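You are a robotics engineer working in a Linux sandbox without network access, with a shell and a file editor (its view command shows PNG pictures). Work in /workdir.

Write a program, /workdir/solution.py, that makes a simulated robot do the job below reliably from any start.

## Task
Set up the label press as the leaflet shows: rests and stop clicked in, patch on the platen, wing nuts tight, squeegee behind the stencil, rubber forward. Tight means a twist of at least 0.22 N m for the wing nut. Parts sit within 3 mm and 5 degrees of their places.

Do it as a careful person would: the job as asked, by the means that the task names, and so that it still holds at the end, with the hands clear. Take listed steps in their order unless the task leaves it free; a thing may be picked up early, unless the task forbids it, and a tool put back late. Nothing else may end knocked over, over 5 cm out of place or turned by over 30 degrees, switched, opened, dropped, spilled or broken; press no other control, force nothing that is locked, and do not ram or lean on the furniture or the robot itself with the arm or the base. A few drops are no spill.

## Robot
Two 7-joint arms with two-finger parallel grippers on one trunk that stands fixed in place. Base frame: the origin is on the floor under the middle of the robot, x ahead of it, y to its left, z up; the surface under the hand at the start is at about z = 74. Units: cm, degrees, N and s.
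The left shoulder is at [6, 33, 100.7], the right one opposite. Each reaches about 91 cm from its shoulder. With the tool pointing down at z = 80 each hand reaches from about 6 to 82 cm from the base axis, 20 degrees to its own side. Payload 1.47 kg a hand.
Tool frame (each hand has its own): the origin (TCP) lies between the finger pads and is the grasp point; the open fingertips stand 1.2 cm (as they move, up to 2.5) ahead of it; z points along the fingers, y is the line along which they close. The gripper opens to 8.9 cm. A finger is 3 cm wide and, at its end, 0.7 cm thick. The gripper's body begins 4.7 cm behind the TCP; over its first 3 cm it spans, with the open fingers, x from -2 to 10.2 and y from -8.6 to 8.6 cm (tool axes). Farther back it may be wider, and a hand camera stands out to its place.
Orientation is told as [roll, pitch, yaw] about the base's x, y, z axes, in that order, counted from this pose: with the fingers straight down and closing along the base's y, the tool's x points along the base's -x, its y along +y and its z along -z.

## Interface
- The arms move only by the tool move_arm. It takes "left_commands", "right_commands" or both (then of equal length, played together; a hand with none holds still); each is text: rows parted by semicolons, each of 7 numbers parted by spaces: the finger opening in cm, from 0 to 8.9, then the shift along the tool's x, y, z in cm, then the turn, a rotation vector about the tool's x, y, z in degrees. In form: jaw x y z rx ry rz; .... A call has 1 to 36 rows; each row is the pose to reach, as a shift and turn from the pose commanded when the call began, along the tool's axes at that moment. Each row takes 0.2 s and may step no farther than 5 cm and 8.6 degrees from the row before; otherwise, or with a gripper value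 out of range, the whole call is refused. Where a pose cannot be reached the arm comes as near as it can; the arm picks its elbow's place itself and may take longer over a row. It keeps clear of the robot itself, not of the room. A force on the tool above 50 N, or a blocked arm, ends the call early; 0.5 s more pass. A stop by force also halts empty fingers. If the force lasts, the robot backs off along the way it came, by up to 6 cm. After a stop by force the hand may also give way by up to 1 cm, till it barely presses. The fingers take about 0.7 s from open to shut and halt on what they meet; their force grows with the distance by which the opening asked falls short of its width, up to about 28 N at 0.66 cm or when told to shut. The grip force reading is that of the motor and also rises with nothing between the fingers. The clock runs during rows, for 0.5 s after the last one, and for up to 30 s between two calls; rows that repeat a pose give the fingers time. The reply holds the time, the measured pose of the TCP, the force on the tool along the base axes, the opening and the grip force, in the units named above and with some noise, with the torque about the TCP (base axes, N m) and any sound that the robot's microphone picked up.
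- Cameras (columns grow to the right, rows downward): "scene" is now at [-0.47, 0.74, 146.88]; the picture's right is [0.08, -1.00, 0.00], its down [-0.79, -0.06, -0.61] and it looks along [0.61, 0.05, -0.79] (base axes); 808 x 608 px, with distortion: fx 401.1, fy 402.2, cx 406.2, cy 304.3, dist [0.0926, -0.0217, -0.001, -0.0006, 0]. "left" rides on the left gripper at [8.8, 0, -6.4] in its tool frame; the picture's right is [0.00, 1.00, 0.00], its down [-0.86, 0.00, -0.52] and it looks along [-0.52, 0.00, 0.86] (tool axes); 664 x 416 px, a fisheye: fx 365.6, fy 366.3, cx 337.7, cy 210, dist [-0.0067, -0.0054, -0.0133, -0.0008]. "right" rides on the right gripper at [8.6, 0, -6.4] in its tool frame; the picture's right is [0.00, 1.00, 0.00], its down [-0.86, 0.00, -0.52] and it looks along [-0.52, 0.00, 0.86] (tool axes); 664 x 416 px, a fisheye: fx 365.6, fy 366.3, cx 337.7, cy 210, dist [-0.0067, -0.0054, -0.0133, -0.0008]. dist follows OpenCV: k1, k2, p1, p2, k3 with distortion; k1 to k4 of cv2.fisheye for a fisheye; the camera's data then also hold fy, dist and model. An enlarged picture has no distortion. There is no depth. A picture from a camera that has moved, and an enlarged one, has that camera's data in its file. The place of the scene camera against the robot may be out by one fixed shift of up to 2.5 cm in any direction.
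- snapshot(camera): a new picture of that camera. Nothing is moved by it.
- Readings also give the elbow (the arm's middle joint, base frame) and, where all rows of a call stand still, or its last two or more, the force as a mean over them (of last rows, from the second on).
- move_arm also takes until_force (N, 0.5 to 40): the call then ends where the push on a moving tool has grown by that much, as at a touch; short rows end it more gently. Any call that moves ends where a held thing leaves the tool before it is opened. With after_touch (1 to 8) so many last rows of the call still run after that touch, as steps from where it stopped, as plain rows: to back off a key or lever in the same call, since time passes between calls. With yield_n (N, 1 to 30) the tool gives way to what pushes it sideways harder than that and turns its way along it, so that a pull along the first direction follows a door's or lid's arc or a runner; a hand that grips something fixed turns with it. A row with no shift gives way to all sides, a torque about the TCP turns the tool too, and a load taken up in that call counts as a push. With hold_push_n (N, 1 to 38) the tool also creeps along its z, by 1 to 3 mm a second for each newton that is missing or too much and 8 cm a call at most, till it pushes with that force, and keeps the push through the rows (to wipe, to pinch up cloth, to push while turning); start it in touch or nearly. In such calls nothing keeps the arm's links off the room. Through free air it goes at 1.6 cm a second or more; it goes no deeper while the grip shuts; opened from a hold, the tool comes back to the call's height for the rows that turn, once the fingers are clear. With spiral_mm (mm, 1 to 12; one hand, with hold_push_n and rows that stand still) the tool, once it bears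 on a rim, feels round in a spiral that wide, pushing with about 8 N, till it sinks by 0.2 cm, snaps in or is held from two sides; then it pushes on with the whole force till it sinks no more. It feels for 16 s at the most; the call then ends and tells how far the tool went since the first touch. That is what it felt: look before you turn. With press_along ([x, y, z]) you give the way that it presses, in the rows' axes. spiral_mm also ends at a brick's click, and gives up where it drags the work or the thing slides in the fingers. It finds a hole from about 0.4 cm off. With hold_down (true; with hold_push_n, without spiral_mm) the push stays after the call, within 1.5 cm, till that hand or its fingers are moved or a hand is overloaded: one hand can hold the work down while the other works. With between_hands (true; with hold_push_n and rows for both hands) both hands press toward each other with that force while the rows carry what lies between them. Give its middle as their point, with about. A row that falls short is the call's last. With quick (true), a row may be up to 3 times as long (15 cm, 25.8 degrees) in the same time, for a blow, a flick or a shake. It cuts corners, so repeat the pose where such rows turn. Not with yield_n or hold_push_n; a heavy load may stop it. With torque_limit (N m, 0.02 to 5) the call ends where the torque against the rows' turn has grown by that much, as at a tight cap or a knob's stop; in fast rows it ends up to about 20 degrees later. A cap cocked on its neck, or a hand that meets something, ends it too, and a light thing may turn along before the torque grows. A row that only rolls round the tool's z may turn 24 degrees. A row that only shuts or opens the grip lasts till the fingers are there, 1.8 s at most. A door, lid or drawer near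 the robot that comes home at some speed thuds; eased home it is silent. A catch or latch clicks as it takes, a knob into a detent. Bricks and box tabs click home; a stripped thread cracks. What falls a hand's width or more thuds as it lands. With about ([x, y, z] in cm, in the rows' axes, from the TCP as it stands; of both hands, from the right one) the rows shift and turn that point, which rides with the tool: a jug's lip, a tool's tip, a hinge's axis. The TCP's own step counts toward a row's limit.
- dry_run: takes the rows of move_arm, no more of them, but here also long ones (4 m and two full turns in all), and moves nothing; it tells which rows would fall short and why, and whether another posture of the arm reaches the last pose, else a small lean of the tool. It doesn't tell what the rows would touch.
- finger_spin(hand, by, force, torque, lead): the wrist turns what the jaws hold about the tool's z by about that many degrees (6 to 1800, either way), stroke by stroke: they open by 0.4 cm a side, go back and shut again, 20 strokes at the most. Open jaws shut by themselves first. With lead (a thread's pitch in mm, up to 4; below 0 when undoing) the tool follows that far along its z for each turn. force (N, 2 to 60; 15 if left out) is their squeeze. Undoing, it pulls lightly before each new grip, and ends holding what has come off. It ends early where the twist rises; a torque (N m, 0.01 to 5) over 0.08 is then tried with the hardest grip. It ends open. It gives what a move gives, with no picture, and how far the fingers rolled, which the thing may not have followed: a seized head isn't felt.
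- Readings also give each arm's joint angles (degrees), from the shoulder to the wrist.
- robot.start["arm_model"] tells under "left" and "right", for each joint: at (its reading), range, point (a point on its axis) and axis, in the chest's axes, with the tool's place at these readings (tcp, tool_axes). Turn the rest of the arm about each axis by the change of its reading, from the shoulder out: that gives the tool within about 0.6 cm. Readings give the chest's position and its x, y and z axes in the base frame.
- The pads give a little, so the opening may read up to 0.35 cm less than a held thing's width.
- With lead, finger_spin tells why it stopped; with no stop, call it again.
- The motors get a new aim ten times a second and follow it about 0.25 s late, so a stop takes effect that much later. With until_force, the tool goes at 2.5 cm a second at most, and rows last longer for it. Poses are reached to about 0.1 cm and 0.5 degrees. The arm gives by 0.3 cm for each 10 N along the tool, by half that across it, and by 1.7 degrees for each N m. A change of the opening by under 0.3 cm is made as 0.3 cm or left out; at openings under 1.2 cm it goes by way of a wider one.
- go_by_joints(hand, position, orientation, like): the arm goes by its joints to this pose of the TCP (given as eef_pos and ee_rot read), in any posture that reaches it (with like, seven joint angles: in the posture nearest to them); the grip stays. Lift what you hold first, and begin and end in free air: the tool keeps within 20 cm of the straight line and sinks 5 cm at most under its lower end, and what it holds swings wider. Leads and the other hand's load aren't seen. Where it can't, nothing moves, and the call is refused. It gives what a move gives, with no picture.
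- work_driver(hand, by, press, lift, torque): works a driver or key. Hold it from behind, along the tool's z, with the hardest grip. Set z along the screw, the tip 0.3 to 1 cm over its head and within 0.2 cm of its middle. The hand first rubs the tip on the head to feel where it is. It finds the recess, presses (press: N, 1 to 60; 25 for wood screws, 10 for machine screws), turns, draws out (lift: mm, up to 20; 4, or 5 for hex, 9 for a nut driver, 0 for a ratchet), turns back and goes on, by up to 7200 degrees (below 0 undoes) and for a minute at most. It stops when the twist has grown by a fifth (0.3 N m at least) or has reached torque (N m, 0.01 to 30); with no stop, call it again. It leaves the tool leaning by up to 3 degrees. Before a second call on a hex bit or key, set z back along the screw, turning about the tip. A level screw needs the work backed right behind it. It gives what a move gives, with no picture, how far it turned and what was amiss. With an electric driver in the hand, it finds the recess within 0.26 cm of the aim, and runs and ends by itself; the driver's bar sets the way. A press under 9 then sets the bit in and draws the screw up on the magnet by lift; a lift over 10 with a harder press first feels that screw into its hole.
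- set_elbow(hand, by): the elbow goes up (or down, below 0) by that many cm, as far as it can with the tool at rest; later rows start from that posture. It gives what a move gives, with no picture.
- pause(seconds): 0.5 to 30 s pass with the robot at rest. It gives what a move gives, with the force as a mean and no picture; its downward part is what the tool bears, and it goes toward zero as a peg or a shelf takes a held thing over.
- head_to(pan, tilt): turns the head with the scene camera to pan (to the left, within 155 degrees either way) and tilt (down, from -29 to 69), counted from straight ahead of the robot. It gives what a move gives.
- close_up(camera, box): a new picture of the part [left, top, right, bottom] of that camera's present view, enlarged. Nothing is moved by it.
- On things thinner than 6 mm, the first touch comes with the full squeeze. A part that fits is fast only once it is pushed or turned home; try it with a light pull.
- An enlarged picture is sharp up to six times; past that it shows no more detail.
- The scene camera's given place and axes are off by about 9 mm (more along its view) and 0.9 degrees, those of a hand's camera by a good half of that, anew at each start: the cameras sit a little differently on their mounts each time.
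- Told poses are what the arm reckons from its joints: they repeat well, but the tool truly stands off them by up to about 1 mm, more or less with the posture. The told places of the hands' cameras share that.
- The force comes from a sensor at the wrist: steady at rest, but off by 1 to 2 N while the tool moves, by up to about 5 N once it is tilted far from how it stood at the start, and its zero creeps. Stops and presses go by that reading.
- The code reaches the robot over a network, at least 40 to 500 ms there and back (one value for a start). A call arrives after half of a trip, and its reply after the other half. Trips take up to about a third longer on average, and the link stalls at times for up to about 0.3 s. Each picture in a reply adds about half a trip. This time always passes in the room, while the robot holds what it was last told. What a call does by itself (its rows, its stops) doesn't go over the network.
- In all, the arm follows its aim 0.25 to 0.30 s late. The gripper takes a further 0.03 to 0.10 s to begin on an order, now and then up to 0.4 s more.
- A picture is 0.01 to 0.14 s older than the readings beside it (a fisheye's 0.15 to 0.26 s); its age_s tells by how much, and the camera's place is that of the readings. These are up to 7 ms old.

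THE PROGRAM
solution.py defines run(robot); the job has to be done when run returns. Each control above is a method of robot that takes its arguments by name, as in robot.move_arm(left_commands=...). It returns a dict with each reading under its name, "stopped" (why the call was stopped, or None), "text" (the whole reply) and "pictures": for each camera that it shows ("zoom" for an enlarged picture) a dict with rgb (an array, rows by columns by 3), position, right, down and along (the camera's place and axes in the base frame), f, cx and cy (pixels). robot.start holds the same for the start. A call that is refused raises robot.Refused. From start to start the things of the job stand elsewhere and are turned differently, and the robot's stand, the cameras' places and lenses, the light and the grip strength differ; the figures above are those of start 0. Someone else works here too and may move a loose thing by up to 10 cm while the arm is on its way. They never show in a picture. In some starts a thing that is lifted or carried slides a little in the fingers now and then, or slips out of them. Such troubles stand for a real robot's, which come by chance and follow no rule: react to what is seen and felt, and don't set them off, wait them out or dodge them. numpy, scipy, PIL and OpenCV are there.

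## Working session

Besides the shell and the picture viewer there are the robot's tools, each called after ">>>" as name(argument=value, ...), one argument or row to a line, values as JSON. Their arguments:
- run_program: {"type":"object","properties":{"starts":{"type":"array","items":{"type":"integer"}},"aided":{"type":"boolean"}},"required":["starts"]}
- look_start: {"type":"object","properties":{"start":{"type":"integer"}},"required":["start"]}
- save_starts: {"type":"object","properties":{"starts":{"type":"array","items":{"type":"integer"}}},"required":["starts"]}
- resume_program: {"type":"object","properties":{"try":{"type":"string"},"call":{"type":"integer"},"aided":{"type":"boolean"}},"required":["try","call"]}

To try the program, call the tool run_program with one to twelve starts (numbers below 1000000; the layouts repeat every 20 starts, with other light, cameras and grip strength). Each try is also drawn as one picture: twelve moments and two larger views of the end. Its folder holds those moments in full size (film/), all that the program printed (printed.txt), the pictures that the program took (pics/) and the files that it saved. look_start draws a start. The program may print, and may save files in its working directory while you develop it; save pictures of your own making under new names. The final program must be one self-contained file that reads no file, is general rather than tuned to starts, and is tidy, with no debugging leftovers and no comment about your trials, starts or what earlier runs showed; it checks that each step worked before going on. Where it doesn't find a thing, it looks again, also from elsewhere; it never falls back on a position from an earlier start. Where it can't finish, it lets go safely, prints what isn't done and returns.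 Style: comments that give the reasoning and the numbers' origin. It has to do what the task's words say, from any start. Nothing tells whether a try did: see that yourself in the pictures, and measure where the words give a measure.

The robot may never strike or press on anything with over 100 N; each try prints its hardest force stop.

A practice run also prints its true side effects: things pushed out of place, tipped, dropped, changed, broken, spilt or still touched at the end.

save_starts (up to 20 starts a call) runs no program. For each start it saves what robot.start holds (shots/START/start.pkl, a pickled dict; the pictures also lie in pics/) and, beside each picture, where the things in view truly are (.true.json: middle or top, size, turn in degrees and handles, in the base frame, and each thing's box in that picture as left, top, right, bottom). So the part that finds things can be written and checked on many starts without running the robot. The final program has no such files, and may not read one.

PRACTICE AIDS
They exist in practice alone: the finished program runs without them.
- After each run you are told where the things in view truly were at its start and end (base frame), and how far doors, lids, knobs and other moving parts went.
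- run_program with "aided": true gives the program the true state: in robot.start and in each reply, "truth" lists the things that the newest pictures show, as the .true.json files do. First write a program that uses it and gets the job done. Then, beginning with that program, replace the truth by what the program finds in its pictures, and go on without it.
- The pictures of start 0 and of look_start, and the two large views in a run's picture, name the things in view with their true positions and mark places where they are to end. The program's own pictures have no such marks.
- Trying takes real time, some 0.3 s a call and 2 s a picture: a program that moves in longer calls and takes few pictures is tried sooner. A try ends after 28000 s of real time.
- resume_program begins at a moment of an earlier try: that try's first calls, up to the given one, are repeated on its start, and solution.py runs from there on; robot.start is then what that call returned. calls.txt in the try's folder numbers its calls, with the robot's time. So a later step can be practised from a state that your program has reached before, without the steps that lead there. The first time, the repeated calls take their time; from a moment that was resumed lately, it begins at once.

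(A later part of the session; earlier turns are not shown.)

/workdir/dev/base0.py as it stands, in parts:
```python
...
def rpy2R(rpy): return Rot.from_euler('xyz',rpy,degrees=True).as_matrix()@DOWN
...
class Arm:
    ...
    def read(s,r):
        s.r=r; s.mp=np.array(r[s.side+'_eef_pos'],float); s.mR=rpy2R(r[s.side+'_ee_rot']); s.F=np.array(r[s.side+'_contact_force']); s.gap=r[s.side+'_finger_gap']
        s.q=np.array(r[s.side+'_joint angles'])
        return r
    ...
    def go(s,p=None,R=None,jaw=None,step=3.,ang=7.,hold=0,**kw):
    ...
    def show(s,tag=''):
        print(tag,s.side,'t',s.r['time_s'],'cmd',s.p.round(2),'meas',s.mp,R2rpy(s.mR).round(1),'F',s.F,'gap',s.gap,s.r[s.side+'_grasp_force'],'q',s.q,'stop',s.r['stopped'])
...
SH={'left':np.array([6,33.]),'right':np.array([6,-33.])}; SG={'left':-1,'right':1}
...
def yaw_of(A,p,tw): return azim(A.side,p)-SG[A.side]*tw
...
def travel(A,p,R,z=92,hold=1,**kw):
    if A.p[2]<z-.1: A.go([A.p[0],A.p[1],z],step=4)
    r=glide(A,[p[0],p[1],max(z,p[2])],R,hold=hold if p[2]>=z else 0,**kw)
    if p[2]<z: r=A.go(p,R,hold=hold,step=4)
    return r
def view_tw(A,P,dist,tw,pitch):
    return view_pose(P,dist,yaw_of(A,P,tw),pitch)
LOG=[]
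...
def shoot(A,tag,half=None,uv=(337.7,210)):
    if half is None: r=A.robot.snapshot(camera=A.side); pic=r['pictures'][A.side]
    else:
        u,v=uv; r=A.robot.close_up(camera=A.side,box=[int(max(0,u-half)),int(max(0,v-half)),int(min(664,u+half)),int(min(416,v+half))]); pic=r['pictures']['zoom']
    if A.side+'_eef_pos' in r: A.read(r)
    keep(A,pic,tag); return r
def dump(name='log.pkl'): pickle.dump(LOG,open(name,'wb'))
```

>>> run_program(
  starts=[2,23],
)

```text
start 2: the program ran to its end; ended at 71 s after 53 calls; force stops 0; side effects: none; picture: runs/006_start2/film.png
truly, at the start (base frame, cm): white platen middle [32.8, 36.1, 75.1], turned -97.0 degrees; black patch middle [47.2, -31.2, 75.8], turned -69.0 degrees; orange spacer middle [25.3, 20.9, 74.4], turned -82.0 degrees; orange spacer middle [28.6, -22.2, 74.4], turned 22.0 degrees; violet label screen middle [49.9, 42.0, 74.9], turned 177.0 degrees; clamp bar middle [23.7, 46.4, 74.5], turned -92.0 degrees; label squeegee middle [33.2, -11.3, 74.8], turned -81.0 degrees; red screen rest middle [60.2, -9.8, 76.6], turned -97.0 degrees; red screen rest middle [59.6, -14.8, 76.6], turned -97.0 degrees; yellow side stop middle [59.0, -19.8, 77.4], turned -97.0 degrees; wing nut middle [45.3, -7.3, 75.1], turned -90.0 degrees; wing nut middle [51.0, -10.3, 74.9], turned -49.0 degrees; blue hinge plate middle [54.1, 10.0, 79.3], turned to 70.0 degrees (shut 0.0, open 70.0); patch rest middle [47.2, -31.2, 74.8], turned -69.0 degrees; stop holder middle [59.6, -14.8, 75.0], turned -97.0 degrees; press leaflet middle [76.3, 16.7, 87.3], turned -87.0 degrees
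truly, at the end (base frame, cm): white platen middle [32.8, 36.1, 75.1], turned -97.0 degrees; black patch middle [47.2, -31.2, 75.8], turned -69.0 degrees; orange spacer middle [25.3, 20.9, 74.4], turned -82.0 degrees; orange spacer middle [28.6, -22.2, 74.4], turned 22.0 degrees; violet label screen middle [49.9, 42.0, 74.9], turned 177.0 degrees; clamp bar middle [23.7, 46.4, 74.5], turned -92.0 degrees; label squeegee middle [33.2, -11.3, 74.8], turned -81.0 degrees; red screen rest middle [60.2, -9.8, 76.6], turned -97.0 degrees; red screen rest middle [59.6, -14.8, 76.6], turned -97.0 degrees; yellow side stop middle [59.0, -19.8, 77.4], turned -97.0 degrees; wing nut middle [45.3, -7.3, 75.1], turned -90.0 degrees; wing nut middle [51.0, -10.3, 74.9], turned -49.0 degrees; blue hinge plate middle [54.1, 10.0, 79.3], turned to 70.0 degrees (shut 0.0, open 70.0); patch rest middle [47.2, -31.2, 74.8], turned -69.0 degrees; press leaflet middle [76.3, 16.7, 87.3], turned -87.0 degrees; stop holder middle [59.6, -14.8, 75.0], turned -97.0 degrees
truly, parts that move: blue hinge plate turns from 0 (shut) to 70 (open) degrees: 70 at the start, 70 to 70 on the way, 70 at the end
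ft t 50.6 cmd [42.2  11.59 88.03] meas [42.18 11.63 88.03] [ 0.1 25.  36. ] F [ 0.1 -0.2 -0.3] gap 8.88 0.0 q [  80.5   16.1  -63.9  122.    35.6   72.1 -146.1] stop None
120 left t 54.7 cmd [39.69  5.66 93.59] meas [39.63  5.72 93.53] [-0.1  5.1 86. ] F [ 0.1 -0.1  0.1] gap 8.88 0.1 q [ 89.4 -10.8 -50.3 130.6  -5.2  53.4 -51.7] stop None
170 left t 57.9 cmd [38.36 11.58 92.  ] meas [38.35 11.61 92.  ] [  0.   24.9 136. ] F [0.1 0.  0.1] gap 8.88 0.0 q [ 61.2 -30.8 -33.3 159.4 -24.3  24.3   4.5] stop None
220 left t 61.8 cmd [41.31 10.14 90.17] meas [41.33 10.12 90.19] [  -0.2    9.9 -174. ] F [-0.1 -0.1  0.3] gap 8.88 0.1 q [ 54.6  -9.5 -18.9 140.2 -14.6  42.4  52. ] stop None
270 left t 65.8 cmd [37.95  6.97 93.74] meas [37.94  6.94 93.73] [   0.    29.7 -124. ] F [0.1 0.2 0.4] gap 8.88 0.0 q [ 54.8  -2.1  -1.3 126.4 -30.   69.3 123.8] stop None
320 left t 69.0 cmd [39.44 11.97 92.03] meas [39.46 11.99 92.09] [ -0.1   9.9 -73.9] F [-0.1 -0.1  0.2] gap 8.88 0.1 q [ 44.9  -5.2  -9.4 129.4  -7.7  63.8 145.7] stop None
4.09 times; it has an f, cx and cy of its own {'position': array([37.38, 19.1 , 99.96]), 'right': array([9.609e-01, 2.769e-01, 2.000e-04]), 'down': array([ 0.258 , -0.8955,  0.3626]), 'along': array([ 0.1006, -0.3484, -0.932 ]), 'f': 1496.7, 'cx': 1579.3, 'cy': 919.6, 'age_s': 0.189}
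2.90 times; it has an f, cx and cy of its own {'position': array([37.38, 19.1 , 99.96]), 'right': array([9.609e-01, 2.768e-01, 2.000e-04]), 'down': array([ 0.258 , -0.8955,  0.3627]), 'along': array([ 0.1006, -0.3484, -0.932 ]), 'f': 1061.6, 'cx': -778.9, 'cy': -354.4, 'age_s': 0.163}
0.42 times; it has an f, cx and cy of its own {'position': array([37.38, 19.1 , 99.96]), 'right': array([9.609e-01, 2.769e-01, 2.000e-04]), 'down': array([ 0.258 , -0.8955,  0.3627]), 'along': array([ 0.1007, -0.3485, -0.932 ]), 'f': 154.8, 'cx': 331.8, 'cy': 331.8, 'age_s': 0.191}
6.78 times; it has an f, cx and cy of its own {'position': array([37.38, 19.1 , 99.96]), 'right': array([9.609e-01, 2.769e-01, 3.000e-04]), 'down': array([ 0.258 , -0.8955,  0.3627]), 'along': array([ 0.1007, -0.3485, -0.932 ]), 'f': 2477.0, 'cx': 336.3, 'cy': 331.8, 'age_s': 0.176}
taken {'position': array([37.38, 19.1 , 99.96]), 'right': array([9.609e-01, 2.769e-01, 2.000e-04]), 'down': array([ 0.258 , -0.8955,  0.3627]), 'along': array([ 0.1007, -0.3485, -0.932 ]), 'f': 365.6, 'cx': 337.7, 'cy': 210.0, 'fy': 366.3, 'dist': array([-0.0067, -0.0054, -0.0133, -0.0008]), 'model': 'fisheye', 'age_s': 0.177}

start 23: the program ran to its end; ended at 68 s after 53 calls; force stops 0; side effects: none; picture: runs/006_start23/film.png
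truly, at the start (base frame, cm): white platen middle [42.1, 33.9, 75.1], turned -97.0 degrees; black patch middle [40.6, -35.2, 75.8], turned -80.0 degrees; orange spacer middle [68.2, -7.4, 74.4], turned -88.0 degrees; orange spacer middle [30.9, -7.5, 74.4], turned 157.0 degrees; violet label screen middle [59.4, 41.0, 74.9], turned 4.0 degrees; clamp bar middle [33.1, 33.1, 74.5], turned 75.0 degrees; label squeegee middle [35.2, -22.7, 74.8], turned -119.0 degrees; red screen rest middle [55.0, -15.9, 76.6], turned -57.0 degrees; red screen rest middle [57.7, -20.1, 76.6], turned -57.0 degrees; yellow side stop middle [60.5, -24.3, 77.4], turned -57.0 degrees; wing nut middle [46.9, -13.4, 74.9], turned -155.0 degrees; wing nut middle [44.4, -22.3, 75.1], turned -81.0 degrees; blue hinge plate middle [59.1, 5.0, 79.3], turned to 70.0 degrees (shut 0.0, open 70.0); patch rest middle [40.6, -35.2, 74.8], turned -80.0 degrees; stop holder middle [57.7, -20.1, 75.0], turned -57.0 degrees; press leaflet middle [82.2, 2.9, 87.3], turned -89.0 degrees
truly, at the end (base frame, cm): white platen middle [42.1, 33.9, 75.1], turned -97.0 degrees; black patch middle [40.6, -35.2, 75.8], turned -80.0 degrees; orange spacer middle [68.2, -7.4, 74.4], turned -88.0 degrees; orange spacer middle [30.9, -7.5, 74.4], turned 157.0 degrees; violet label screen middle [59.4, 41.0, 74.9], turned 4.0 degrees; clamp bar middle [33.1, 33.1, 74.5], turned 75.0 degrees; label squeegee middle [35.2, -22.7, 74.8], turned -119.0 degrees; red screen rest middle [55.0, -15.9, 76.6], turned -57.0 degrees; red screen rest middle [57.7, -20.1, 76.6], turned -57.0 degrees; yellow side stop middle [60.5, -24.3, 77.4], turned -57.0 degrees; wing nut middle [46.9, -13.4, 74.9], turned -155.0 degrees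; wing nut middle [44.4, -22.3, 75.1], turned -81.0 degrees; blue hinge plate middle [59.1, 5.0, 79.3], turned to 70.0 degrees (shut 0.0, open 70.0); patch rest middle [40.6, -35.2, 74.8], turned -80.0 degrees; stop holder middle [57.7, -20.1, 75.0], turned -57.0 degrees; press leaflet middle [82.2, 2.9, 87.3], turned -89.0 degrees
truly, parts that move: blue hinge plate turns from 0 (shut) to 70 (open) degrees: 70 at the start, 70 to 70 on the way, 70 at the end
as [42.15 11.63 88.01] [ 0.2 25.1 35.8] F [0.6 0.2 0.3] gap 8.89 0.0 q [  73.9   13.4  -56.4  122.    32.7   70.8 -144.1] stop None
120 left t 53.4 cmd [39.69  5.66 93.59] meas [39.64  5.7  93.6 ] [ 0.2  5.3 86. ] F [ 0.4  0.3 -0.2] gap 8.89 0.0 q [ 79.3  -9.1 -40.9 130.6  -1.8  53.4 -54.3] stop None
170 left t 56.4 cmd [38.36 11.58 92.  ] meas [38.35 11.59 92.03] [1.00e-01 2.50e+01 1.36e+02] F [0.8 0.2 0.1] gap 8.89 0.0 q [ 57.2 -29.7 -28.8 159.8 -18.8  23.3   0.5] stop None
220 left t 60.0 cmd [41.31 10.14 90.17] meas [41.28 10.19 90.21] [ 1.00e-01  9.80e+00 -1.74e+02] F [0.2 0.  0.5] gap 8.89 0.0 q [ 48.7  -9.5 -13.3 140.5 -12.9  41.9  50.5] stop None
270 left t 63.8 cmd [37.95  6.97 93.74] meas [37.97  7.   93.75] [ 1.000e-01  2.990e+01 -1.241e+02] F [0.  0.4 0.6] gap 8.89 0.1 q [ 49.4  -2.1   4.2 126.5 -30.1  69.3 123.6] stop None
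320 left t 66.8 cmd [39.44 11.97 92.03] meas [39.41 12.02 92.04] [  0.   10.2 -74. ] F [0.3 0.4 0.5] gap 8.89 0.1 q [ 39.7  -5.1  -4.1 129.4  -7.4  63.9 145.3] stop None
4.09 times; it has an f, cx and cy of its own {'position': array([37.37, 19.09, 99.94]), 'right': array([ 9.608e-01,  2.775e-01, -1.000e-04]), 'down': array([ 0.2591, -0.8969,  0.3584]), 'along': array([ 0.0994, -0.3443, -0.9335]), 'f': 1496.7, 'cx': 1579.3, 'cy': 919.6, 'age_s': 0.182}
2.90 times; it has an f, cx and cy of its own {'position': array([37.37, 19.09, 99.94]), 'right': array([ 9.608e-01,  2.772e-01, -1.000e-04]), 'down': array([ 0.2588, -0.897 ,  0.3584]), 'along': array([ 0.0993, -0.3443, -0.9336]), 'f': 1061.6, 'cx': -778.9, 'cy': -354.4, 'age_s': 0.165}
0.42 times; it has an f, cx and cy of its own {'position': array([37.37, 19.09, 99.94]), 'right': array([ 9.608e-01,  2.772e-01, -1.000e-04]), 'down': array([ 0.2588, -0.897 ,  0.3583]), 'along': array([ 0.0993, -0.3442, -0.9336]), 'f': 154.8, 'cx': 331.8, 'cy': 331.8, 'age_s': 0.171}
6.78 times; it has an f, cx and cy of its own {'position': array([37.37, 19.09, 99.94]), 'right': array([ 9.609e-01,  2.771e-01, -1.000e-04]), 'down': array([ 0.2588, -0.8971,  0.3583]), 'along': array([ 0.0993, -0.3442, -0.9336]), 'f': 2477.0, 'cx': 336.3, 'cy': 331.8, 'age_s': 0.178}
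taken {'position': array([37.37, 19.09, 99.94]), 'right': array([ 9.609e-01,  2.771e-01, -1.000e-04]), 'down': array([ 0.2588, -0.8971,  0.3582]), 'along': array([ 0.0992, -0.3442, -0.9336]), 'f': 365.6, 'cx': 337.7, 'cy': 210.0, 'fy': 366.3, 'dist': array([-0.0067, -0.0054, -0.0133, -0.0008]), 'model': 'fisheye', 'age_s': 0.194}
```

```bash
cd /workdir/runs; ls; cat $(ls -d *_start2 | tail -1)/printed.txt
```

```text
002_start2
003_start2
005_start2
006_start2
006_start23
[60.0, -360.0]
{'stopped': None, 'text': 'right hand would fall short: row 2, 4, 5 (row 2: joint 1 at its end (1 is at the shoulder); short by 4.6 cm and 0.0 degrees; another posture of the arm reaches the last pose)', 'right hand would fall short': 'row 2, 4, 5 (row 2: joint 1 at its end (1 is at the shoulder); short by 4.6 cm and 0.0 degrees; another posture of the arm reaches the last pose)', 'pictures': {}}
20 right t 5.7 cmd [40.71 10.44 92.14] meas [40.64 10.4  92.08] [ 0.2 20.2 31.9] F [0.3 0.  0.2] gap 8.88 0.0 q [  71.7   41.   -35.9   71.4   25.3   94.9 -175.5] stop None
dict_keys(['stopped', 'text', '1.41 times; it has an f, cx and cy of its own', 'pictures']) 1.41 times; it has an f, cx and cy of its own
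20 right t 8.6 cmd [35.86  7.44 91.43] meas [35.84  7.39 91.45] [-0.1  0.3 31.6] F [0.2 0.4 0.4] gap 8.88 0.1 q [  94.    12.6  -42.9  114.2   10.1   57.2 -165.4] stop None
dict_keys(['stopped', 'text', '1.41 times; it has an f, cx and cy of its own', 'pictures']) 1.41 times; it has an f, cx and cy of its own
70 right t 13.6 cmd [42.57  9.15 88.03] meas [42.5   9.1  88.03] [ -0.1  25.1 -18.1] F [0.3 0.3 0.3] gap 8.88 0.1 q [  70.6   38.5  -41.1   86.7   43.5   84.3 -142.1] stop None
120 right t 17.7 cmd [38.39 14.05 93.59] meas [38.32 14.05 93.64] [ -0.1   4.9 -68.5] F [0.2 0.2 0.5] gap 8.88 0.0 q [101.1  30.8 -58.2  97.   33.1  67.2 -77.7] stop None
170 right t 20.8 cmd [38.92  7.99 92.  ] meas [38.88  7.99 91.94] [  -0.3   24.9 -118.5] F [ 0.  -0.2  0.9] gap 8.88 0.0 q [135.   15.9 -85.4 131.1  43.8  28.9 -43.8] stop None
220 right t 24.7 cmd [41.29 10.27 90.17] meas [41.23 10.27 90.15] [  -0.2   10.  -168.2] F [0.  0.5 0.4] gap 8.88 0.0 q [116.4  43.6 -76.9 108.3  44.4  58.   11.8] stop None
270 right t 28.7 cmd [37.13 12.27 93.74] meas [37.04 12.26 93.72] [1.000e-01 3.020e+01 1.418e+02] F [ 0.   0.3 -0.2] gap 8.88 0.0 q [124.4  66.3 -89.2  95.   37.7  77.1  72.4] stop None
320 right t 31.9 cmd [40.06  7.96 92.03] meas [40.    7.94 92.01] [ 0.  10.2 91.8] F [ 0.1 -0.3  0.5] gap 8.88 0.0 q [110.3  61.1 -88.6  93.6  51.4  89.8 106.4] stop None
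20 left t 42.7 cmd [40.81  9.8  92.14] meas [40.82  9.77 92.1 ] [ -0.1  19.8 -14. ] F [0.  0.1 0.3] gap 8.88 0.1 q [  81.    13.2  -54.   112.8   15.    79.5 -173.5] stop None
dict_keys(['stopped', 'text', '1.41 times; it has an f, cx and cy of its own', 'pictures']) 1.41 times; it has an f, cx and cy of its own
20 left t 45.5 cmd [35.28 11.18 91.43] meas [35.27 11.18 91.39] [  0.1   0.2 -14. ] F [0.1 0.  0.2] gap 8.88 0.0 q [  84.6  -23.2  -45.5  142.1  -19.7   56.4 -141.3] stop None
dict_keys(['stopped', 'text', '1.41 times; it has an f, cx and cy of its own', 'pictures']) 1.41 times; it has an f, cx and cy of its own
70 left t 50.6 cmd [42.2  11.59 88.03] meas [42.18 11.63 88.03] [ 0.1 25.  36. ] F [ 0.1 -0.2 -0.3] gap 8.88 0.0 q [  80.5   16.1  -63.9  122.    35.6   72.1 -146.1] stop None
120 left t 54.7 cmd [39.69  5.66 93.59] meas [39.63  5.72 93.53] [-0.1  5.1 86. ] F [ 0.1 -0.1  0.1] gap 8.88 0.1 q [ 89.4 -10.8 -50.3 130.6  -5.2  53.4 -51.7] stop None
170 left t 57.9 cmd [38.36 11.58 92.  ] meas [38.35 11.61 92.  ] [  0.   24.9 136. ] F [0.1 0.  0.1] gap 8.88 0.0 q [ 61.2 -30.8 -33.3 159.4 -24.3  24.3   4.5] stop None
220 left t 61.8 cmd [41.31 10.14 90.17] meas [41.33 10.12 90.19] [  -0.2    9.9 -174. ] F [-0.1 -0.1  0.3] gap 8.88 0.1 q [ 54.6  -9.5 -18.9 140.2 -14.6  42.4  52. ] stop None
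270 left t 65.8 cmd [37.95  6.97 93.74] meas [37.94  6.94 93.73] [   0.    29.7 -124. ] F [0.1 0.2 0.4] gap 8.88 0.0 q [ 54.8  -2.1  -1.3 126.4 -30.   69.3 123.8] stop None
320 left t 69.0 cmd [39.44 11.97 92.03] meas [39.46 11.99 92.09] [ -0.1   9.9 -73.9] F [-0.1 -0.1  0.2] gap 8.88 0.1 q [ 44.9  -5.2  -9.4 129.4  -7.7  63.8 145.7] stop None
4.09 times; it has an f, cx and cy of its own {'position': array([37.38, 19.1 , 99.96]), 'right': array([9.609e-01, 2.769e-01, 2.000e-04]), 'down': array([ 0.258 , -0.8955,  0.3626]), 'along': array([ 0.1006, -0.3484, -0.932 ]), 'f': 1496.7, 'cx': 1579.3, 'cy': 919.6, 'age_s': 0.189}
2.90 times; it has an f, cx and cy of its own {'position': array([37.38, 19.1 , 99.96]), 'right': array([9.609e-01, 2.768e-01, 2.000e-04]), 'down': array([ 0.258 , -0.8955,  0.3627]), 'along': array([ 0.1006, -0.3484, -0.932 ]), 'f': 1061.6, 'cx': -778.9, 'cy': -354.4, 'age_s': 0.163}
0.42 times; it has an f, cx and cy of its own {'position': array([37.38, 19.1 , 99.96]), 'right': array([9.609e-01, 2.769e-01, 2.000e-04]), 'down': array([ 0.258 , -0.8955,  0.3627]), 'along': array([ 0.1007, -0.3485, -0.932 ]), 'f': 154.8, 'cx': 331.8, 'cy': 331.8, 'age_s': 0.191}
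6.78 times; it has an f, cx and cy of its own {'position': array([37.38, 19.1 , 99.96]), 'right': array([9.609e-01, 2.769e-01, 3.000e-04]), 'down': array([ 0.258 , -0.8955,  0.3627]), 'along': array([ 0.1007, -0.3485, -0.932 ]), 'f': 2477.0, 'cx': 336.3, 'cy': 331.8, 'age_s': 0.176}
taken {'position': array([37.38, 19.1 , 99.96]), 'right': array([9.609e-01, 2.769e-01, 2.000e-04]), 'down': array([ 0.258 , -0.8955,  0.3627]), 'along': array([ 0.1007, -0.3485, -0.932 ]), 'f': 365.6, 'cx': 337.7, 'cy': 210.0, 'fy': 366.3, 'dist': array([-0.0067, -0.0054, -0.0133, -0.0008]), 'model': 'fisheye', 'age_s': 0.177}
```

```bash
cd /workdir/runs; for d in 006_start2 006_start23; do ls -la --time-style=full-iso $d | awk '{print $7,$9}' | tr '\n' ' '; echo; done; cat > /workdir/dev/mont.py <<'E'
import sys,glob
from PIL import Image
def mont(fs,out='/tmp/m0.png',cols=4,size=480):
    ims=[Image.open(f).convert('RGB') if isinstance(f,str) else Image.fromarray(f) for f in fs]
    ims=[i.resize((size,int(size*i.height/i.width)),Image.LANCZOS) if i.width!=size else i for i in ims]
    h=max(i.height for i in ims); rows=(len(ims)+cols-1)//cols
    W=Image.new('RGB',(cols*size,rows*h))
    for j,i in enumerate(ims): W.paste(i,((j%cols)*size,(j//cols)*h))
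    W.save(out)
if __name__=='__main__':
    mont(sys.argv[3:],cols=int(sys.argv[1]),size=int(sys.argv[2]))
E
python3 /workdir/dev/mont.py 4 450 $(ls 006_start2/pics/*zoom.png | head -8) $(ls 006_start2/pics/*zoom.png | tail -4)
```

```text
  06:26:18.008391393 . 06:24:06.060397319 .. 00:00:00.000000000 calls.txt 06:26:17.992391394 film 00:00:00.000000000 film.png 06:26:06.196391923 log.pkl 06:26:06.122733231 pics 06:26:06.140391926 printed.txt 06:24:06.067192608 solution.py 
  06:26:15.540391504 . 06:24:06.060397319 .. 00:00:00.000000000 calls.txt 06:26:15.524391504 film 00:00:00.000000000 film.png 06:26:04.148392015 log.pkl 06:26:04.090046147 pics 06:26:04.104392017 printed.txt 06:24:05.108596711 solution.py 
```

View /tmp/m0.png

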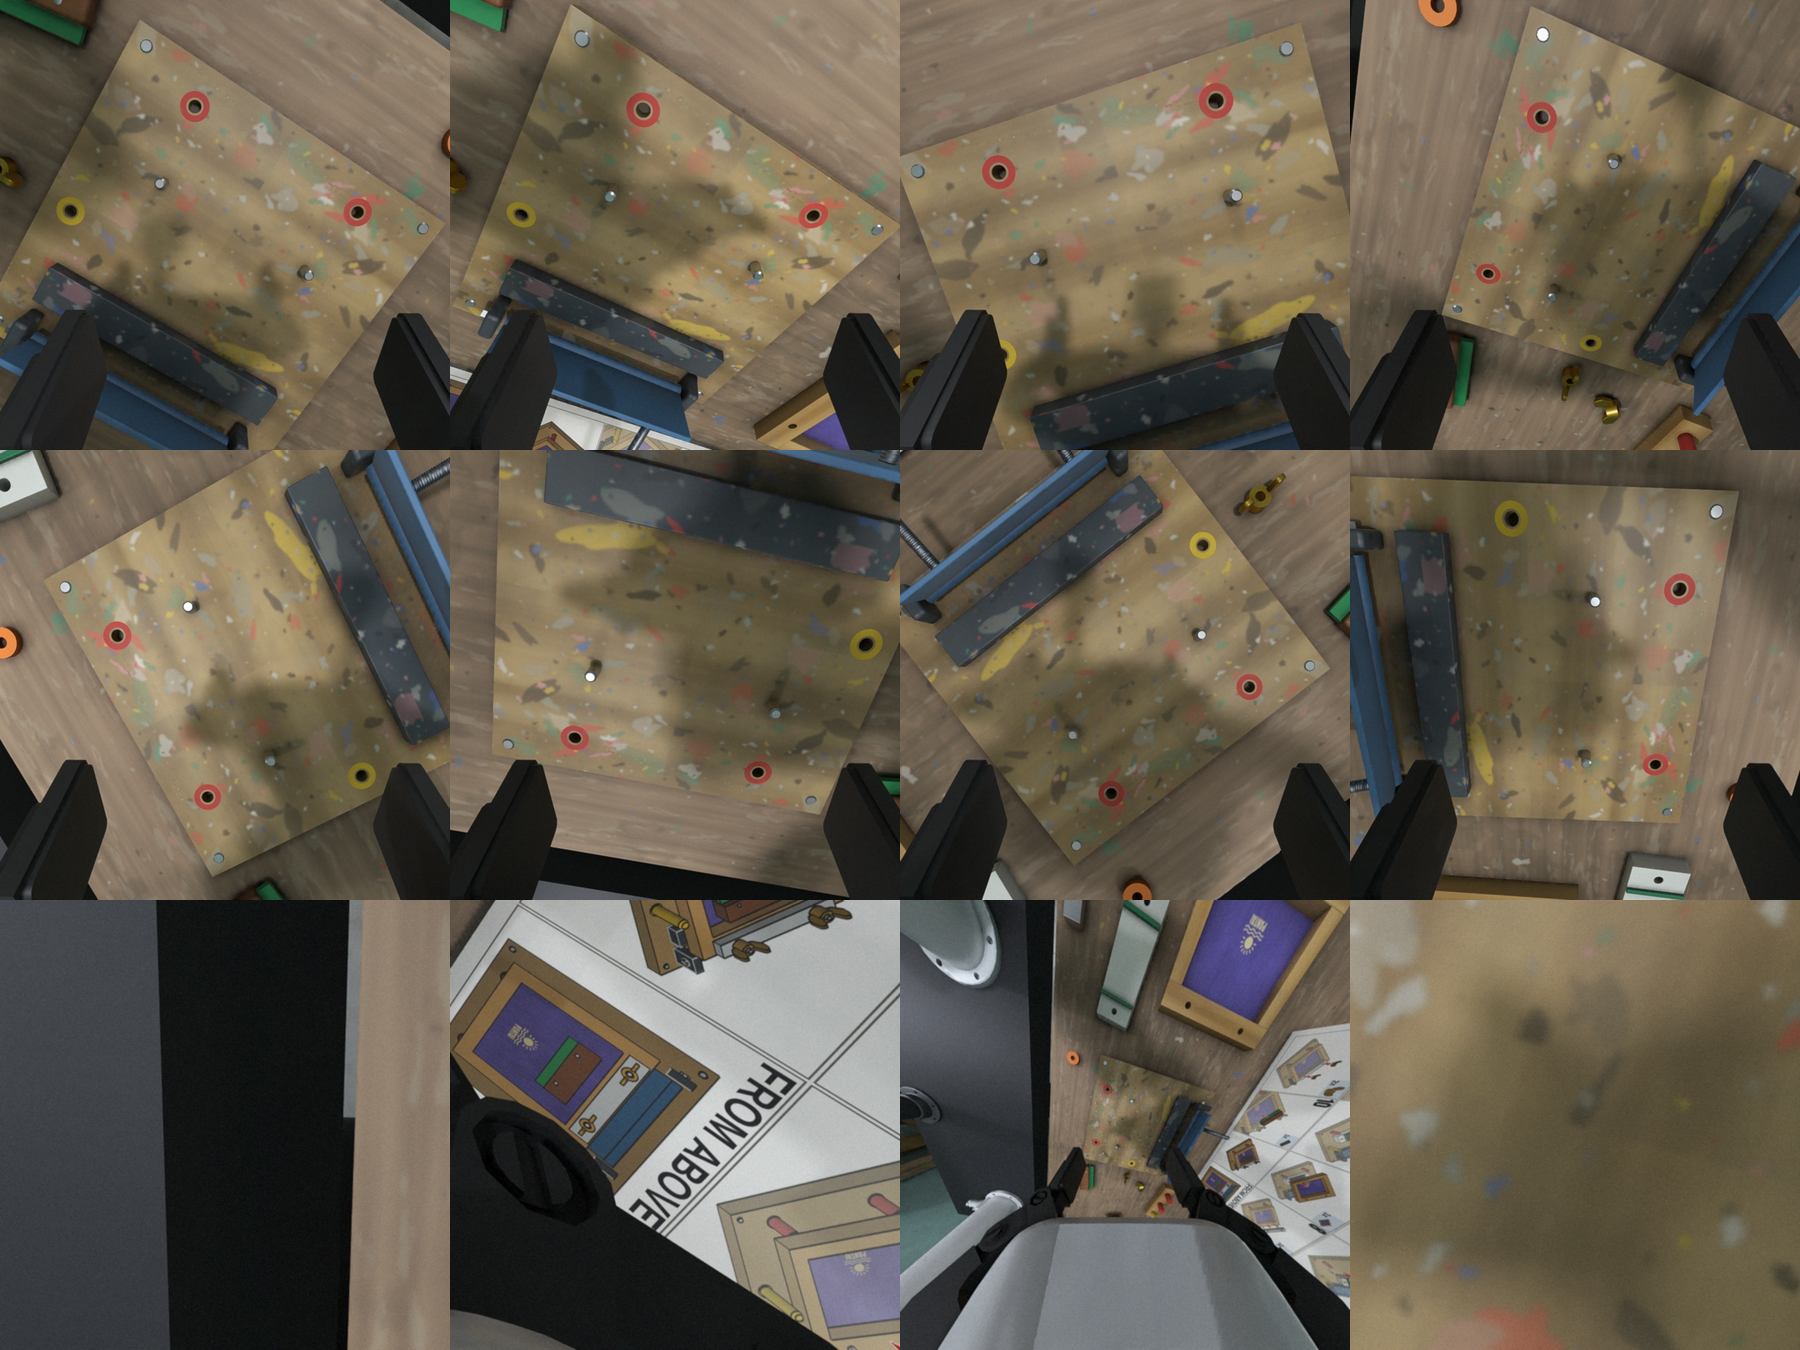

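```bash
cd /workdir/dev && cat > ba.py <<'E'
import pickle,sys,numpy as np,cv2
from scipy.spatial.transform import Rotation as Rot
from scipy.optimize import least_squares
np.set_printoptions(precision=3,suppress=True,linewidth=160)
def rv(v): return Rot.from_rotvec(v,degrees=True).as_matrix()
def cam(pic,m):
    R=Rot.from_matrix(np.stack([pic['right'],pic['down'],pic['along']],1)).as_matrix()
    return pic['position']+R@m[3:6],R@rv(m[:3])
def proj(pic,m,P,d=np.zeros(6)):
    p,R=cam(pic,m); p=p+d[:3]; R=rv(d[3:])@R
    X=(P-p)@R
    return np.c_[pic['cx']+pic['f']*X[:,0]/X[:,2],pic['cy']+pic['f']*X[:,1]/X[:,2]]
def back(pic,m,uv,z):
    p,R=cam(pic,m); d=np.c_[(uv[:,0]-pic['cx'])/pic['f'],(uv[:,1]-pic['cy'])/pic['f'],np.ones(len(uv))]@R.T
    return p+d*((z-p[2])/d[:,2])[:,None]
def ortho(pic,m,x0,x1,y0,y1,z,res):
    xs=np.arange(x1,x0,-res); ys=np.arange(y1,y0,-res)
    X,Y=np.meshgrid(xs,ys,indexing='ij'); P=np.c_[X.ravel(),Y.ravel(),np.full(X.size,z)]
    uv=proj(pic,m,P).reshape(*X.shape,2).astype(np.float32)
    return cv2.remap(pic['rgb'],uv[...,0],uv[...,1],cv2.INTER_LINEAR)
def tracks(pics,m,box,z):
    x0,x1,y0,y1=box; res=.05
    O=[cv2.cvtColor(ortho(p,m,*box,z,res),cv2.COLOR_RGB2GRAY).astype(np.float32) for p in pics]
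    O=[(o+5)/cv2.GaussianBlur(o+5,(0,0),8) for o in O]
    ref=O[0]; obs=[]; k=0; h=24;s=24
    for i in range(h+s,ref.shape[0]-h-s,30):
        for j in range(h+s,ref.shape[1]-h-s,30):
            t=ref[i-h:i+h+1,j-h:j+h+1]; l=[]
            if t.std()<.03: continue
            for n,o in enumerate(O):
                c=cv2.matchTemplate(o[i-h-s:i+h+s+1,j-h-s:j+h+s+1],t,cv2.TM_CCOEFF_NORMED); a,b=np.unravel_index(c.argmax(),c.shape)
                if c.max()<.8 or min(a,b)==0 or max(a,b)==2*s: continue
                f=lambda u,v,w:.5*(u-w)/(u-2*v+w)
                da=a-s+f(c[a-1,b],c[a,b],c[a+1,b]); db=b-s+f(c[a,b-1],c[a,b],c[a,b+1])
                P=np.array([[x1-(i+da)*res,y1-(j+db)*res,z]]); l.append((n,proj(pics[n],m,P)[0]))
            if len(l)>=4: obs+=[(k,n,*uv) for n,uv in l]; k+=1
    return np.array(obs)
def solve(pics,obs,m,z):
    K=obs[:,0].astype(int);N=obs[:,1].astype(int)
    def pts(x):
        P=np.zeros((len(obs),3))
        for n,p in enumerate(pics):
            if (N==n).any(): P[N==n]=back(p,x[:6],obs[N==n,2:],x[6])
        return P
    def res(x):
        P=pts(x); M=np.stack([np.bincount(K,P[:,i])/np.bincount(K) for i in range(2)],1)
        return (P[:,:2]-M[K]).ravel()
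    r=least_squares(res,np.r_[m,z],loss='soft_l1',f_scale=.02)
    e=res(r.x).reshape(-1,2)
    return r.x,[np.r_[np.median(e[N==n],0)*10,e[N==n].std(0)*10,(N==n).sum()] for n in range(len(pics))],pts(r.x),K
if __name__=='__main__':
    for run,box in (('006_start2',(32,49,-1,21)),('006_start23',(37,54,-6,16))):
        L=pickle.load(open(f'../runs/{run}/log.pkl','rb'))
        for side in ('right','left'):
            pics=[l['pic'] for l in L if l['side']==side and l['tag']=='press']
            x=np.r_[np.zeros(6),75.6]
            for it in range(3):
                obs=tracks(pics,x[:6],box,x[6]); x,e,P,K=solve(pics,obs,x[:6],x[6])
            print(run,side,x,len(obs)); print(np.array(e).T.round(2))
            np.save(f'/tmp/m_{run}_{side}.npy',x)
            if run=='006_start2':
                o=np.median([ortho(p,x[:6],28,60,-4,24,x[6],.03) for p in pics],0).astype(np.uint8); cv2.imwrite(f'/tmp/o_{side}.png',o[...,::-1])
E
python3 ba.py
```

```text
006_start2 right [ 0.279 -0.695 -0.332 -0.309 -0.23  -0.071 75.755] 374
[[-0.02  0.1  -0.14  0.14  0.12 -0.06  0.04 -0.19]
 [-0.46  0.09  0.01  0.24 -0.55  0.2   0.39  0.03]
 [ 0.09  0.08  0.07  0.1   0.15  0.12  0.08  0.05]
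 [ 0.14  0.13  0.06  0.08  0.17  0.12  0.11  0.15]
 [50.   48.   42.   48.   43.   47.   48.   48.  ]]
006_start2 left [ 0.05   0.235 -1.066 -0.241  0.049 -0.13  75.859] 317
[[ 0.14  0.19 -0.11  0.11 -0.19  0.08 -0.   -0.24]
 [ 0.67 -0.18 -0.1  -0.35  0.04 -0.05 -0.05 -0.02]
 [ 0.11  0.17  0.08  0.05  0.11  0.17  0.08  0.06]
 [ 0.09  0.15  0.1   0.12  0.08  0.14  0.09  0.09]
 [44.   39.   39.   41.   33.   41.   39.   41.  ]]
006_start23 right [-0.724  0.476  0.489  0.518  0.098  0.469 75.812] 465
[[ 0.7   0.03 -0.28  0.05 -0.6   0.11 -0.   -0.08]
 [ 0.03  0.17 -0.19  0.21  0.25 -0.48  0.02 -0.02]
 [ 0.12  0.09  0.2   0.1   0.12  0.08  0.1   0.08]
 [ 0.07  0.07  0.15  0.09  0.11  0.07  0.12  0.07]
 [63.   61.   45.   62.   54.   58.   62.   60.  ]]
006_start23 left [-0.293  0.321 -1.166 -0.741 -0.073  0.53  75.827] 499
[[-0.11  0.02  0.24 -0.3   0.5  -0.03 -0.08 -0.17]
 [ 0.12  0.06  0.3  -0.28  0.17 -0.17  0.12 -0.25]
 [ 0.22  0.98  0.42  0.42  0.17  0.12  0.14  0.27]
 [ 0.18  0.22  0.38  1.01  0.12  0.1   0.12  0.9 ]
 [69.   68.   52.   63.   59.   57.   62.   69.  ]]
numpy/_core/fromnumeric.py:3860: RuntimeWarning: Mean of empty slice.
  return _methods._mean(a, axis=axis, dtype=dtype,
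numpy/_core/_methods.py:136: RuntimeWarning: invalid value encountered in divide
  ret = um.true_divide(
numpy/_core/_methods.py:222: RuntimeWarning: Degrees of freedom <= 0 for slice
  ret = _var(a, axis=axis, dtype=dtype, out=out, ddof=ddof,
numpy/_core/_methods.py:180: RuntimeWarning: invalid value encountered in divide
  arrmean = um.true_divide(arrmean, div, out=arrmean,
numpy/_core/_methods.py:211: RuntimeWarning: invalid value encountered in divide
  ret = um.true_divide(
```

View /tmp/o_right.png

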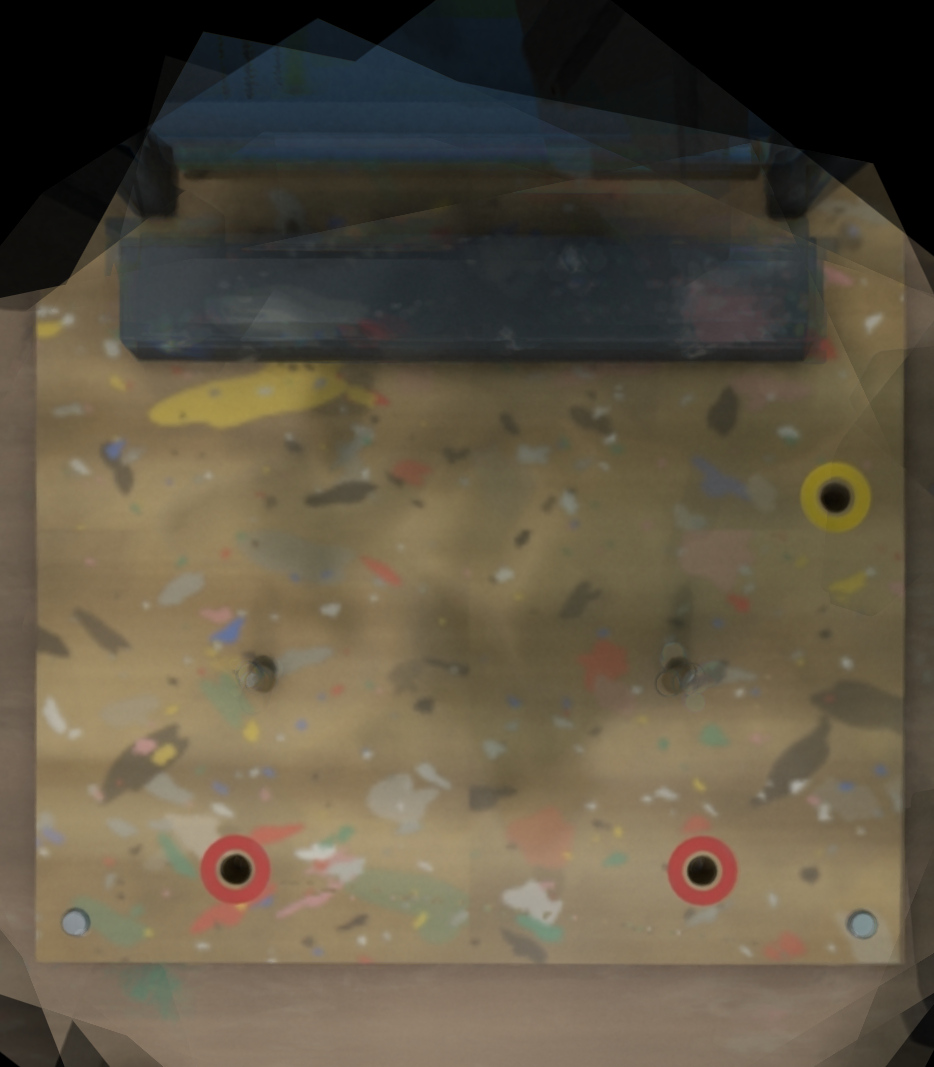

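```bash
cd /workdir/dev && cat > ba2.py <<'E'
from ba import *
import warnings; warnings.simplefilter('ignore')
def fk(model,q):
    R=np.eye(3); t=np.zeros(3); pts=[];axs=[]
    for a,p,q0,qi in zip(model['axis'],model['point'],model['at'],q):
        a=np.array(a);p=np.array(p)
        pts.append(R@p+t+[0,0,100.7]);axs.append(R@a)
        Ri=rv(a/np.linalg.norm(a)*(qi-q0)); t=t+R@(p-Ri@p); R=R@Ri
    return R@np.array(model['tcp'])+t+[0,0,100.7],R@np.array(model['tool_axes']).T,np.array(pts),np.array(axs)
for run,st,box in (('006_start2',2,(32,49,-1,21)),('006_start23',23,(37,54,-6,16))):
    L=pickle.load(open(f'../runs/{run}/log.pkl','rb')); S=pickle.load(open(f'../shots/{st}/start.pkl','rb'))
    for side in ('right','left'):
        Ls=[l for l in L if l['side']==side and l['tag']=='press']; pics=[l['pic'] for l in Ls]
        x=np.load(f'/tmp/m_{run}_{side}.npy')
        F=[fk(S['arm_model'][side],l['q']) for l in Ls]
        print('fk-told',np.array([f[0]-l['p'] for f,l in zip(F,Ls)]).T.round(2))
        obs=tracks(pics,x[:6],box,x[6]); K=obs[:,0].astype(int);N=obs[:,1].astype(int)
        def mod(n,dq):
            p=dict(pics[n]); _,_,pts,axs=F[n]
            w=dq@axs; dp=np.radians(dq)@np.cross(axs,p['position']-pts)
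            p['position']=p['position']+dp
            for k in('right','down','along'): p[k]=rv(w)@p[k]
            return p
        def res(x):
            P=np.zeros((len(obs),3))
            for n in range(len(pics)): P[N==n]=back(mod(n,x[7:]),x[:6],obs[N==n,2:],x[6])
            M=np.stack([np.bincount(K,P[:,i])/np.bincount(K) for i in range(2)],1)
            return np.r_[(P[:,:2]-M[K]).ravel(),x[7:]*.1]
        r=least_squares(res,np.r_[x,np.zeros(7)],loss='soft_l1',f_scale=.02)
        e=res(r.x)[:-7].reshape(-1,2)
        print(run,side,r.x); print(np.array([np.r_[np.median(e[N==n],0)*10,1.5*np.median(abs(e[N==n]-np.median(e[N==n],0)),0)*10] for n in range(8)]).T.round(2))
E
python3 ba2.py
```

```text
fk-told [[-0.03 -0.02  0.06 -0.05  0.05  0.05  0.02  0.07]
 [ 0.02  0.01 -0.03 -0.   -0.03  0.01 -0.03 -0.05]
 [ 0.02 -0.02  0.01 -0.07  0.01  0.04 -0.04  0.05]]
006_start2 right [ 0.196 -0.539 -0.585 -0.382 -0.229  0.169 75.732  0.101  0.006  0.088  0.05   0.02   0.113 -0.049]
[[ 0.06  0.03 -0.12  0.09 -0.08 -0.02  0.1  -0.09]
 [-0.12  0.04  0.19  0.18 -0.57  0.16  0.05  0.03]
 [ 0.04  0.12  0.05  0.07  0.18  0.13  0.12  0.06]
 [ 0.08  0.1   0.04  0.19  0.17  0.09  0.1   0.09]]
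fk-told [[-0.01 -0.02  0.01  0.01 -0.02 -0.01  0.02  0.02]
 [-0.06 -0.04  0.04 -0.09 -0.    0.02  0.    0.03]
 [ 0.04  0.02 -0.03  0.03 -0.   -0.    0.02 -0.02]]
006_start2 left [ 0.009 -0.076 -0.386 -0.103  0.033 -0.143 75.915 -0.047 -0.09  -0.084 -0.06   0.045  0.071  0.069]
[[ 0.18  0.05 -0.09 -0.03 -0.12  0.07 -0.06 -0.04]
 [ 0.44 -0.07 -0.26 -0.2   0.24 -0.09  0.14 -0.12]
 [ 0.09  0.1   0.09  0.05  0.09  0.15  0.05  0.08]
 [ 0.1   0.06  0.08  0.14  0.09  0.1   0.1   0.11]]
fk-told [[ 0.01  0.01 -0.01 -0.    0.03 -0.05  0.02  0.01]
 [-0.   -0.    0.03 -0.   -0.05  0.04 -0.02  0.04]
 [ 0.03  0.02 -0.   -0.    0.02  0.03 -0.03  0.05]]
006_start23 right [-0.77   0.329  1.186  0.543  0.038  0.853 75.647 -0.087  0.025 -0.021  0.036  0.188 -0.129 -0.11 ]
[[ 0.31  0.15 -0.44 -0.26 -0.01  0.13 -0.07  0.07]
 [ 0.08  0.04 -0.06  0.19  0.07 -0.33 -0.08  0.09]
 [ 0.08  0.19  0.22  0.14  0.04  0.07  0.14  0.05]
 [ 0.05  0.07  0.24  0.08  0.06  0.05  0.12  0.05]]
fk-told [[ 0.04  0.02  0.04 -0.01 -0.01  0.05 -0.05 -0.03]
 [ 0.02 -0.02  0.01 -0.02  0.03  0.02 -0.04 -0.03]
 [-0.    0.01  0.03 -0.   -0.06  0.02 -0.01  0.01]]
006_start23 left [-0.275  0.273 -0.998 -0.727 -0.004 -0.014 75.917 -0.031 -0.009  0.034  0.067 -0.131  0.11  -0.176]
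[[-0.03 -0.04  0.13 -0.11  0.13 -0.04  0.22 -0.24]
 [ 0.08 -0.02  0.13 -0.21  0.33 -0.13  0.11 -0.15]
 [ 0.08  0.11  0.08  0.11  0.24  0.06  0.1   0.09]
 [ 0.05  0.08  0.1   0.1   0.19  0.08  0.08  0.07]]
```

```bash
cd /workdir && cat > dev/e1.py <<'E'
import sys
def run(robot):
    sys.stdout=open('log.txt','w')
    L=Arm(robot,'left'); Rr=Arm(robot,'right')
    T={}
    def note(r):
        for th in r.get('truth',[]):
            l=T.setdefault(th['name'],[])
            if not any(np.linalg.norm(np.subtract(o['centre'],th['centre']))<.5 for o in l): l.append(th)
    note(robot.start)
    def park(A):
        p=[25,-50*SG[A.side],104]; travel(A,p,rpy2R([0,0,yaw_of(A,p,30)]),z=104)
    for A,c in ((Rr,[62,-28]),(Rr,[36,-24]),(L,[62,34]),(L,[36,28])):
        P=[*c,74]; p,R=view_tw(A,P,43,25,31.2); travel(A,p,R,z=107,hold=2); A.show('survey')
        note(shoot(A,'survey',272))
    park(L)
    h=np.array(T['blue hinge plate'][0]['pivot']); P=[h[0]-15,h[1]-2,75.8]
    def nearest(A,P): return np.linalg.norm(np.array(P[:2])-SH[A.side])
    for A in (Rr,L):
        for tw,pitch,dist in [(20,0,30),(90,25,26),(170,5,28),(250,25,26),(320,10,30)]:
            p,R=view_tw(A,P,dist,tw,pitch)
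            travel(A,p,R,hold=0); A.show(str(tw))
            if tw==90:
                shoot(A,'early',190); A.read(robot.pause(seconds=1)); A.show('later')
            else: A.go(hold=1)
            shoot(A,'press',190)
        O=L if A is Rr else Rr
        size={'white platen':9.5,'black patch':6.5,'orange spacer':3,'violet label screen':15,'clamp bar':10,'label squeegee':7,'red screen rest':4,'yellow side stop':4.5,'wing nut':3.5,'stop holder':9.5}
        for n,s in size.items():
            for th in T.get(n,[]):
                c=th['centre']
                if nearest(A,c)>nearest(O,c): continue
                d=24 if s<10 else 28
                p,R=view_tw(A,c,d,30,18); travel(A,p,R,hold=2); A.show(n)
                shoot(A,n,366*s/d); LOG[-1]['truth']=th
        if A is Rr:
            p=np.array([40,-20,95.]); R=rpy2R([0,0,-30]); travel(A,p,R)
            for k in range(5):
                A.show('corr'); A.go(A.p+(p-A.mp),R@A.mR.T@A.R)
            for k in range(8):
                A.go(A.p+[.03,.03,.03]); A.show('step')
        park(A)
    LOG.append(dict(tag='truth',T=T,side=None,model=robot.start['arm_model']))
    dump(); sys.stdout.flush()
E
cat dev/base0.py dev/e1.py > solution.py
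```

```text
(no output)
```

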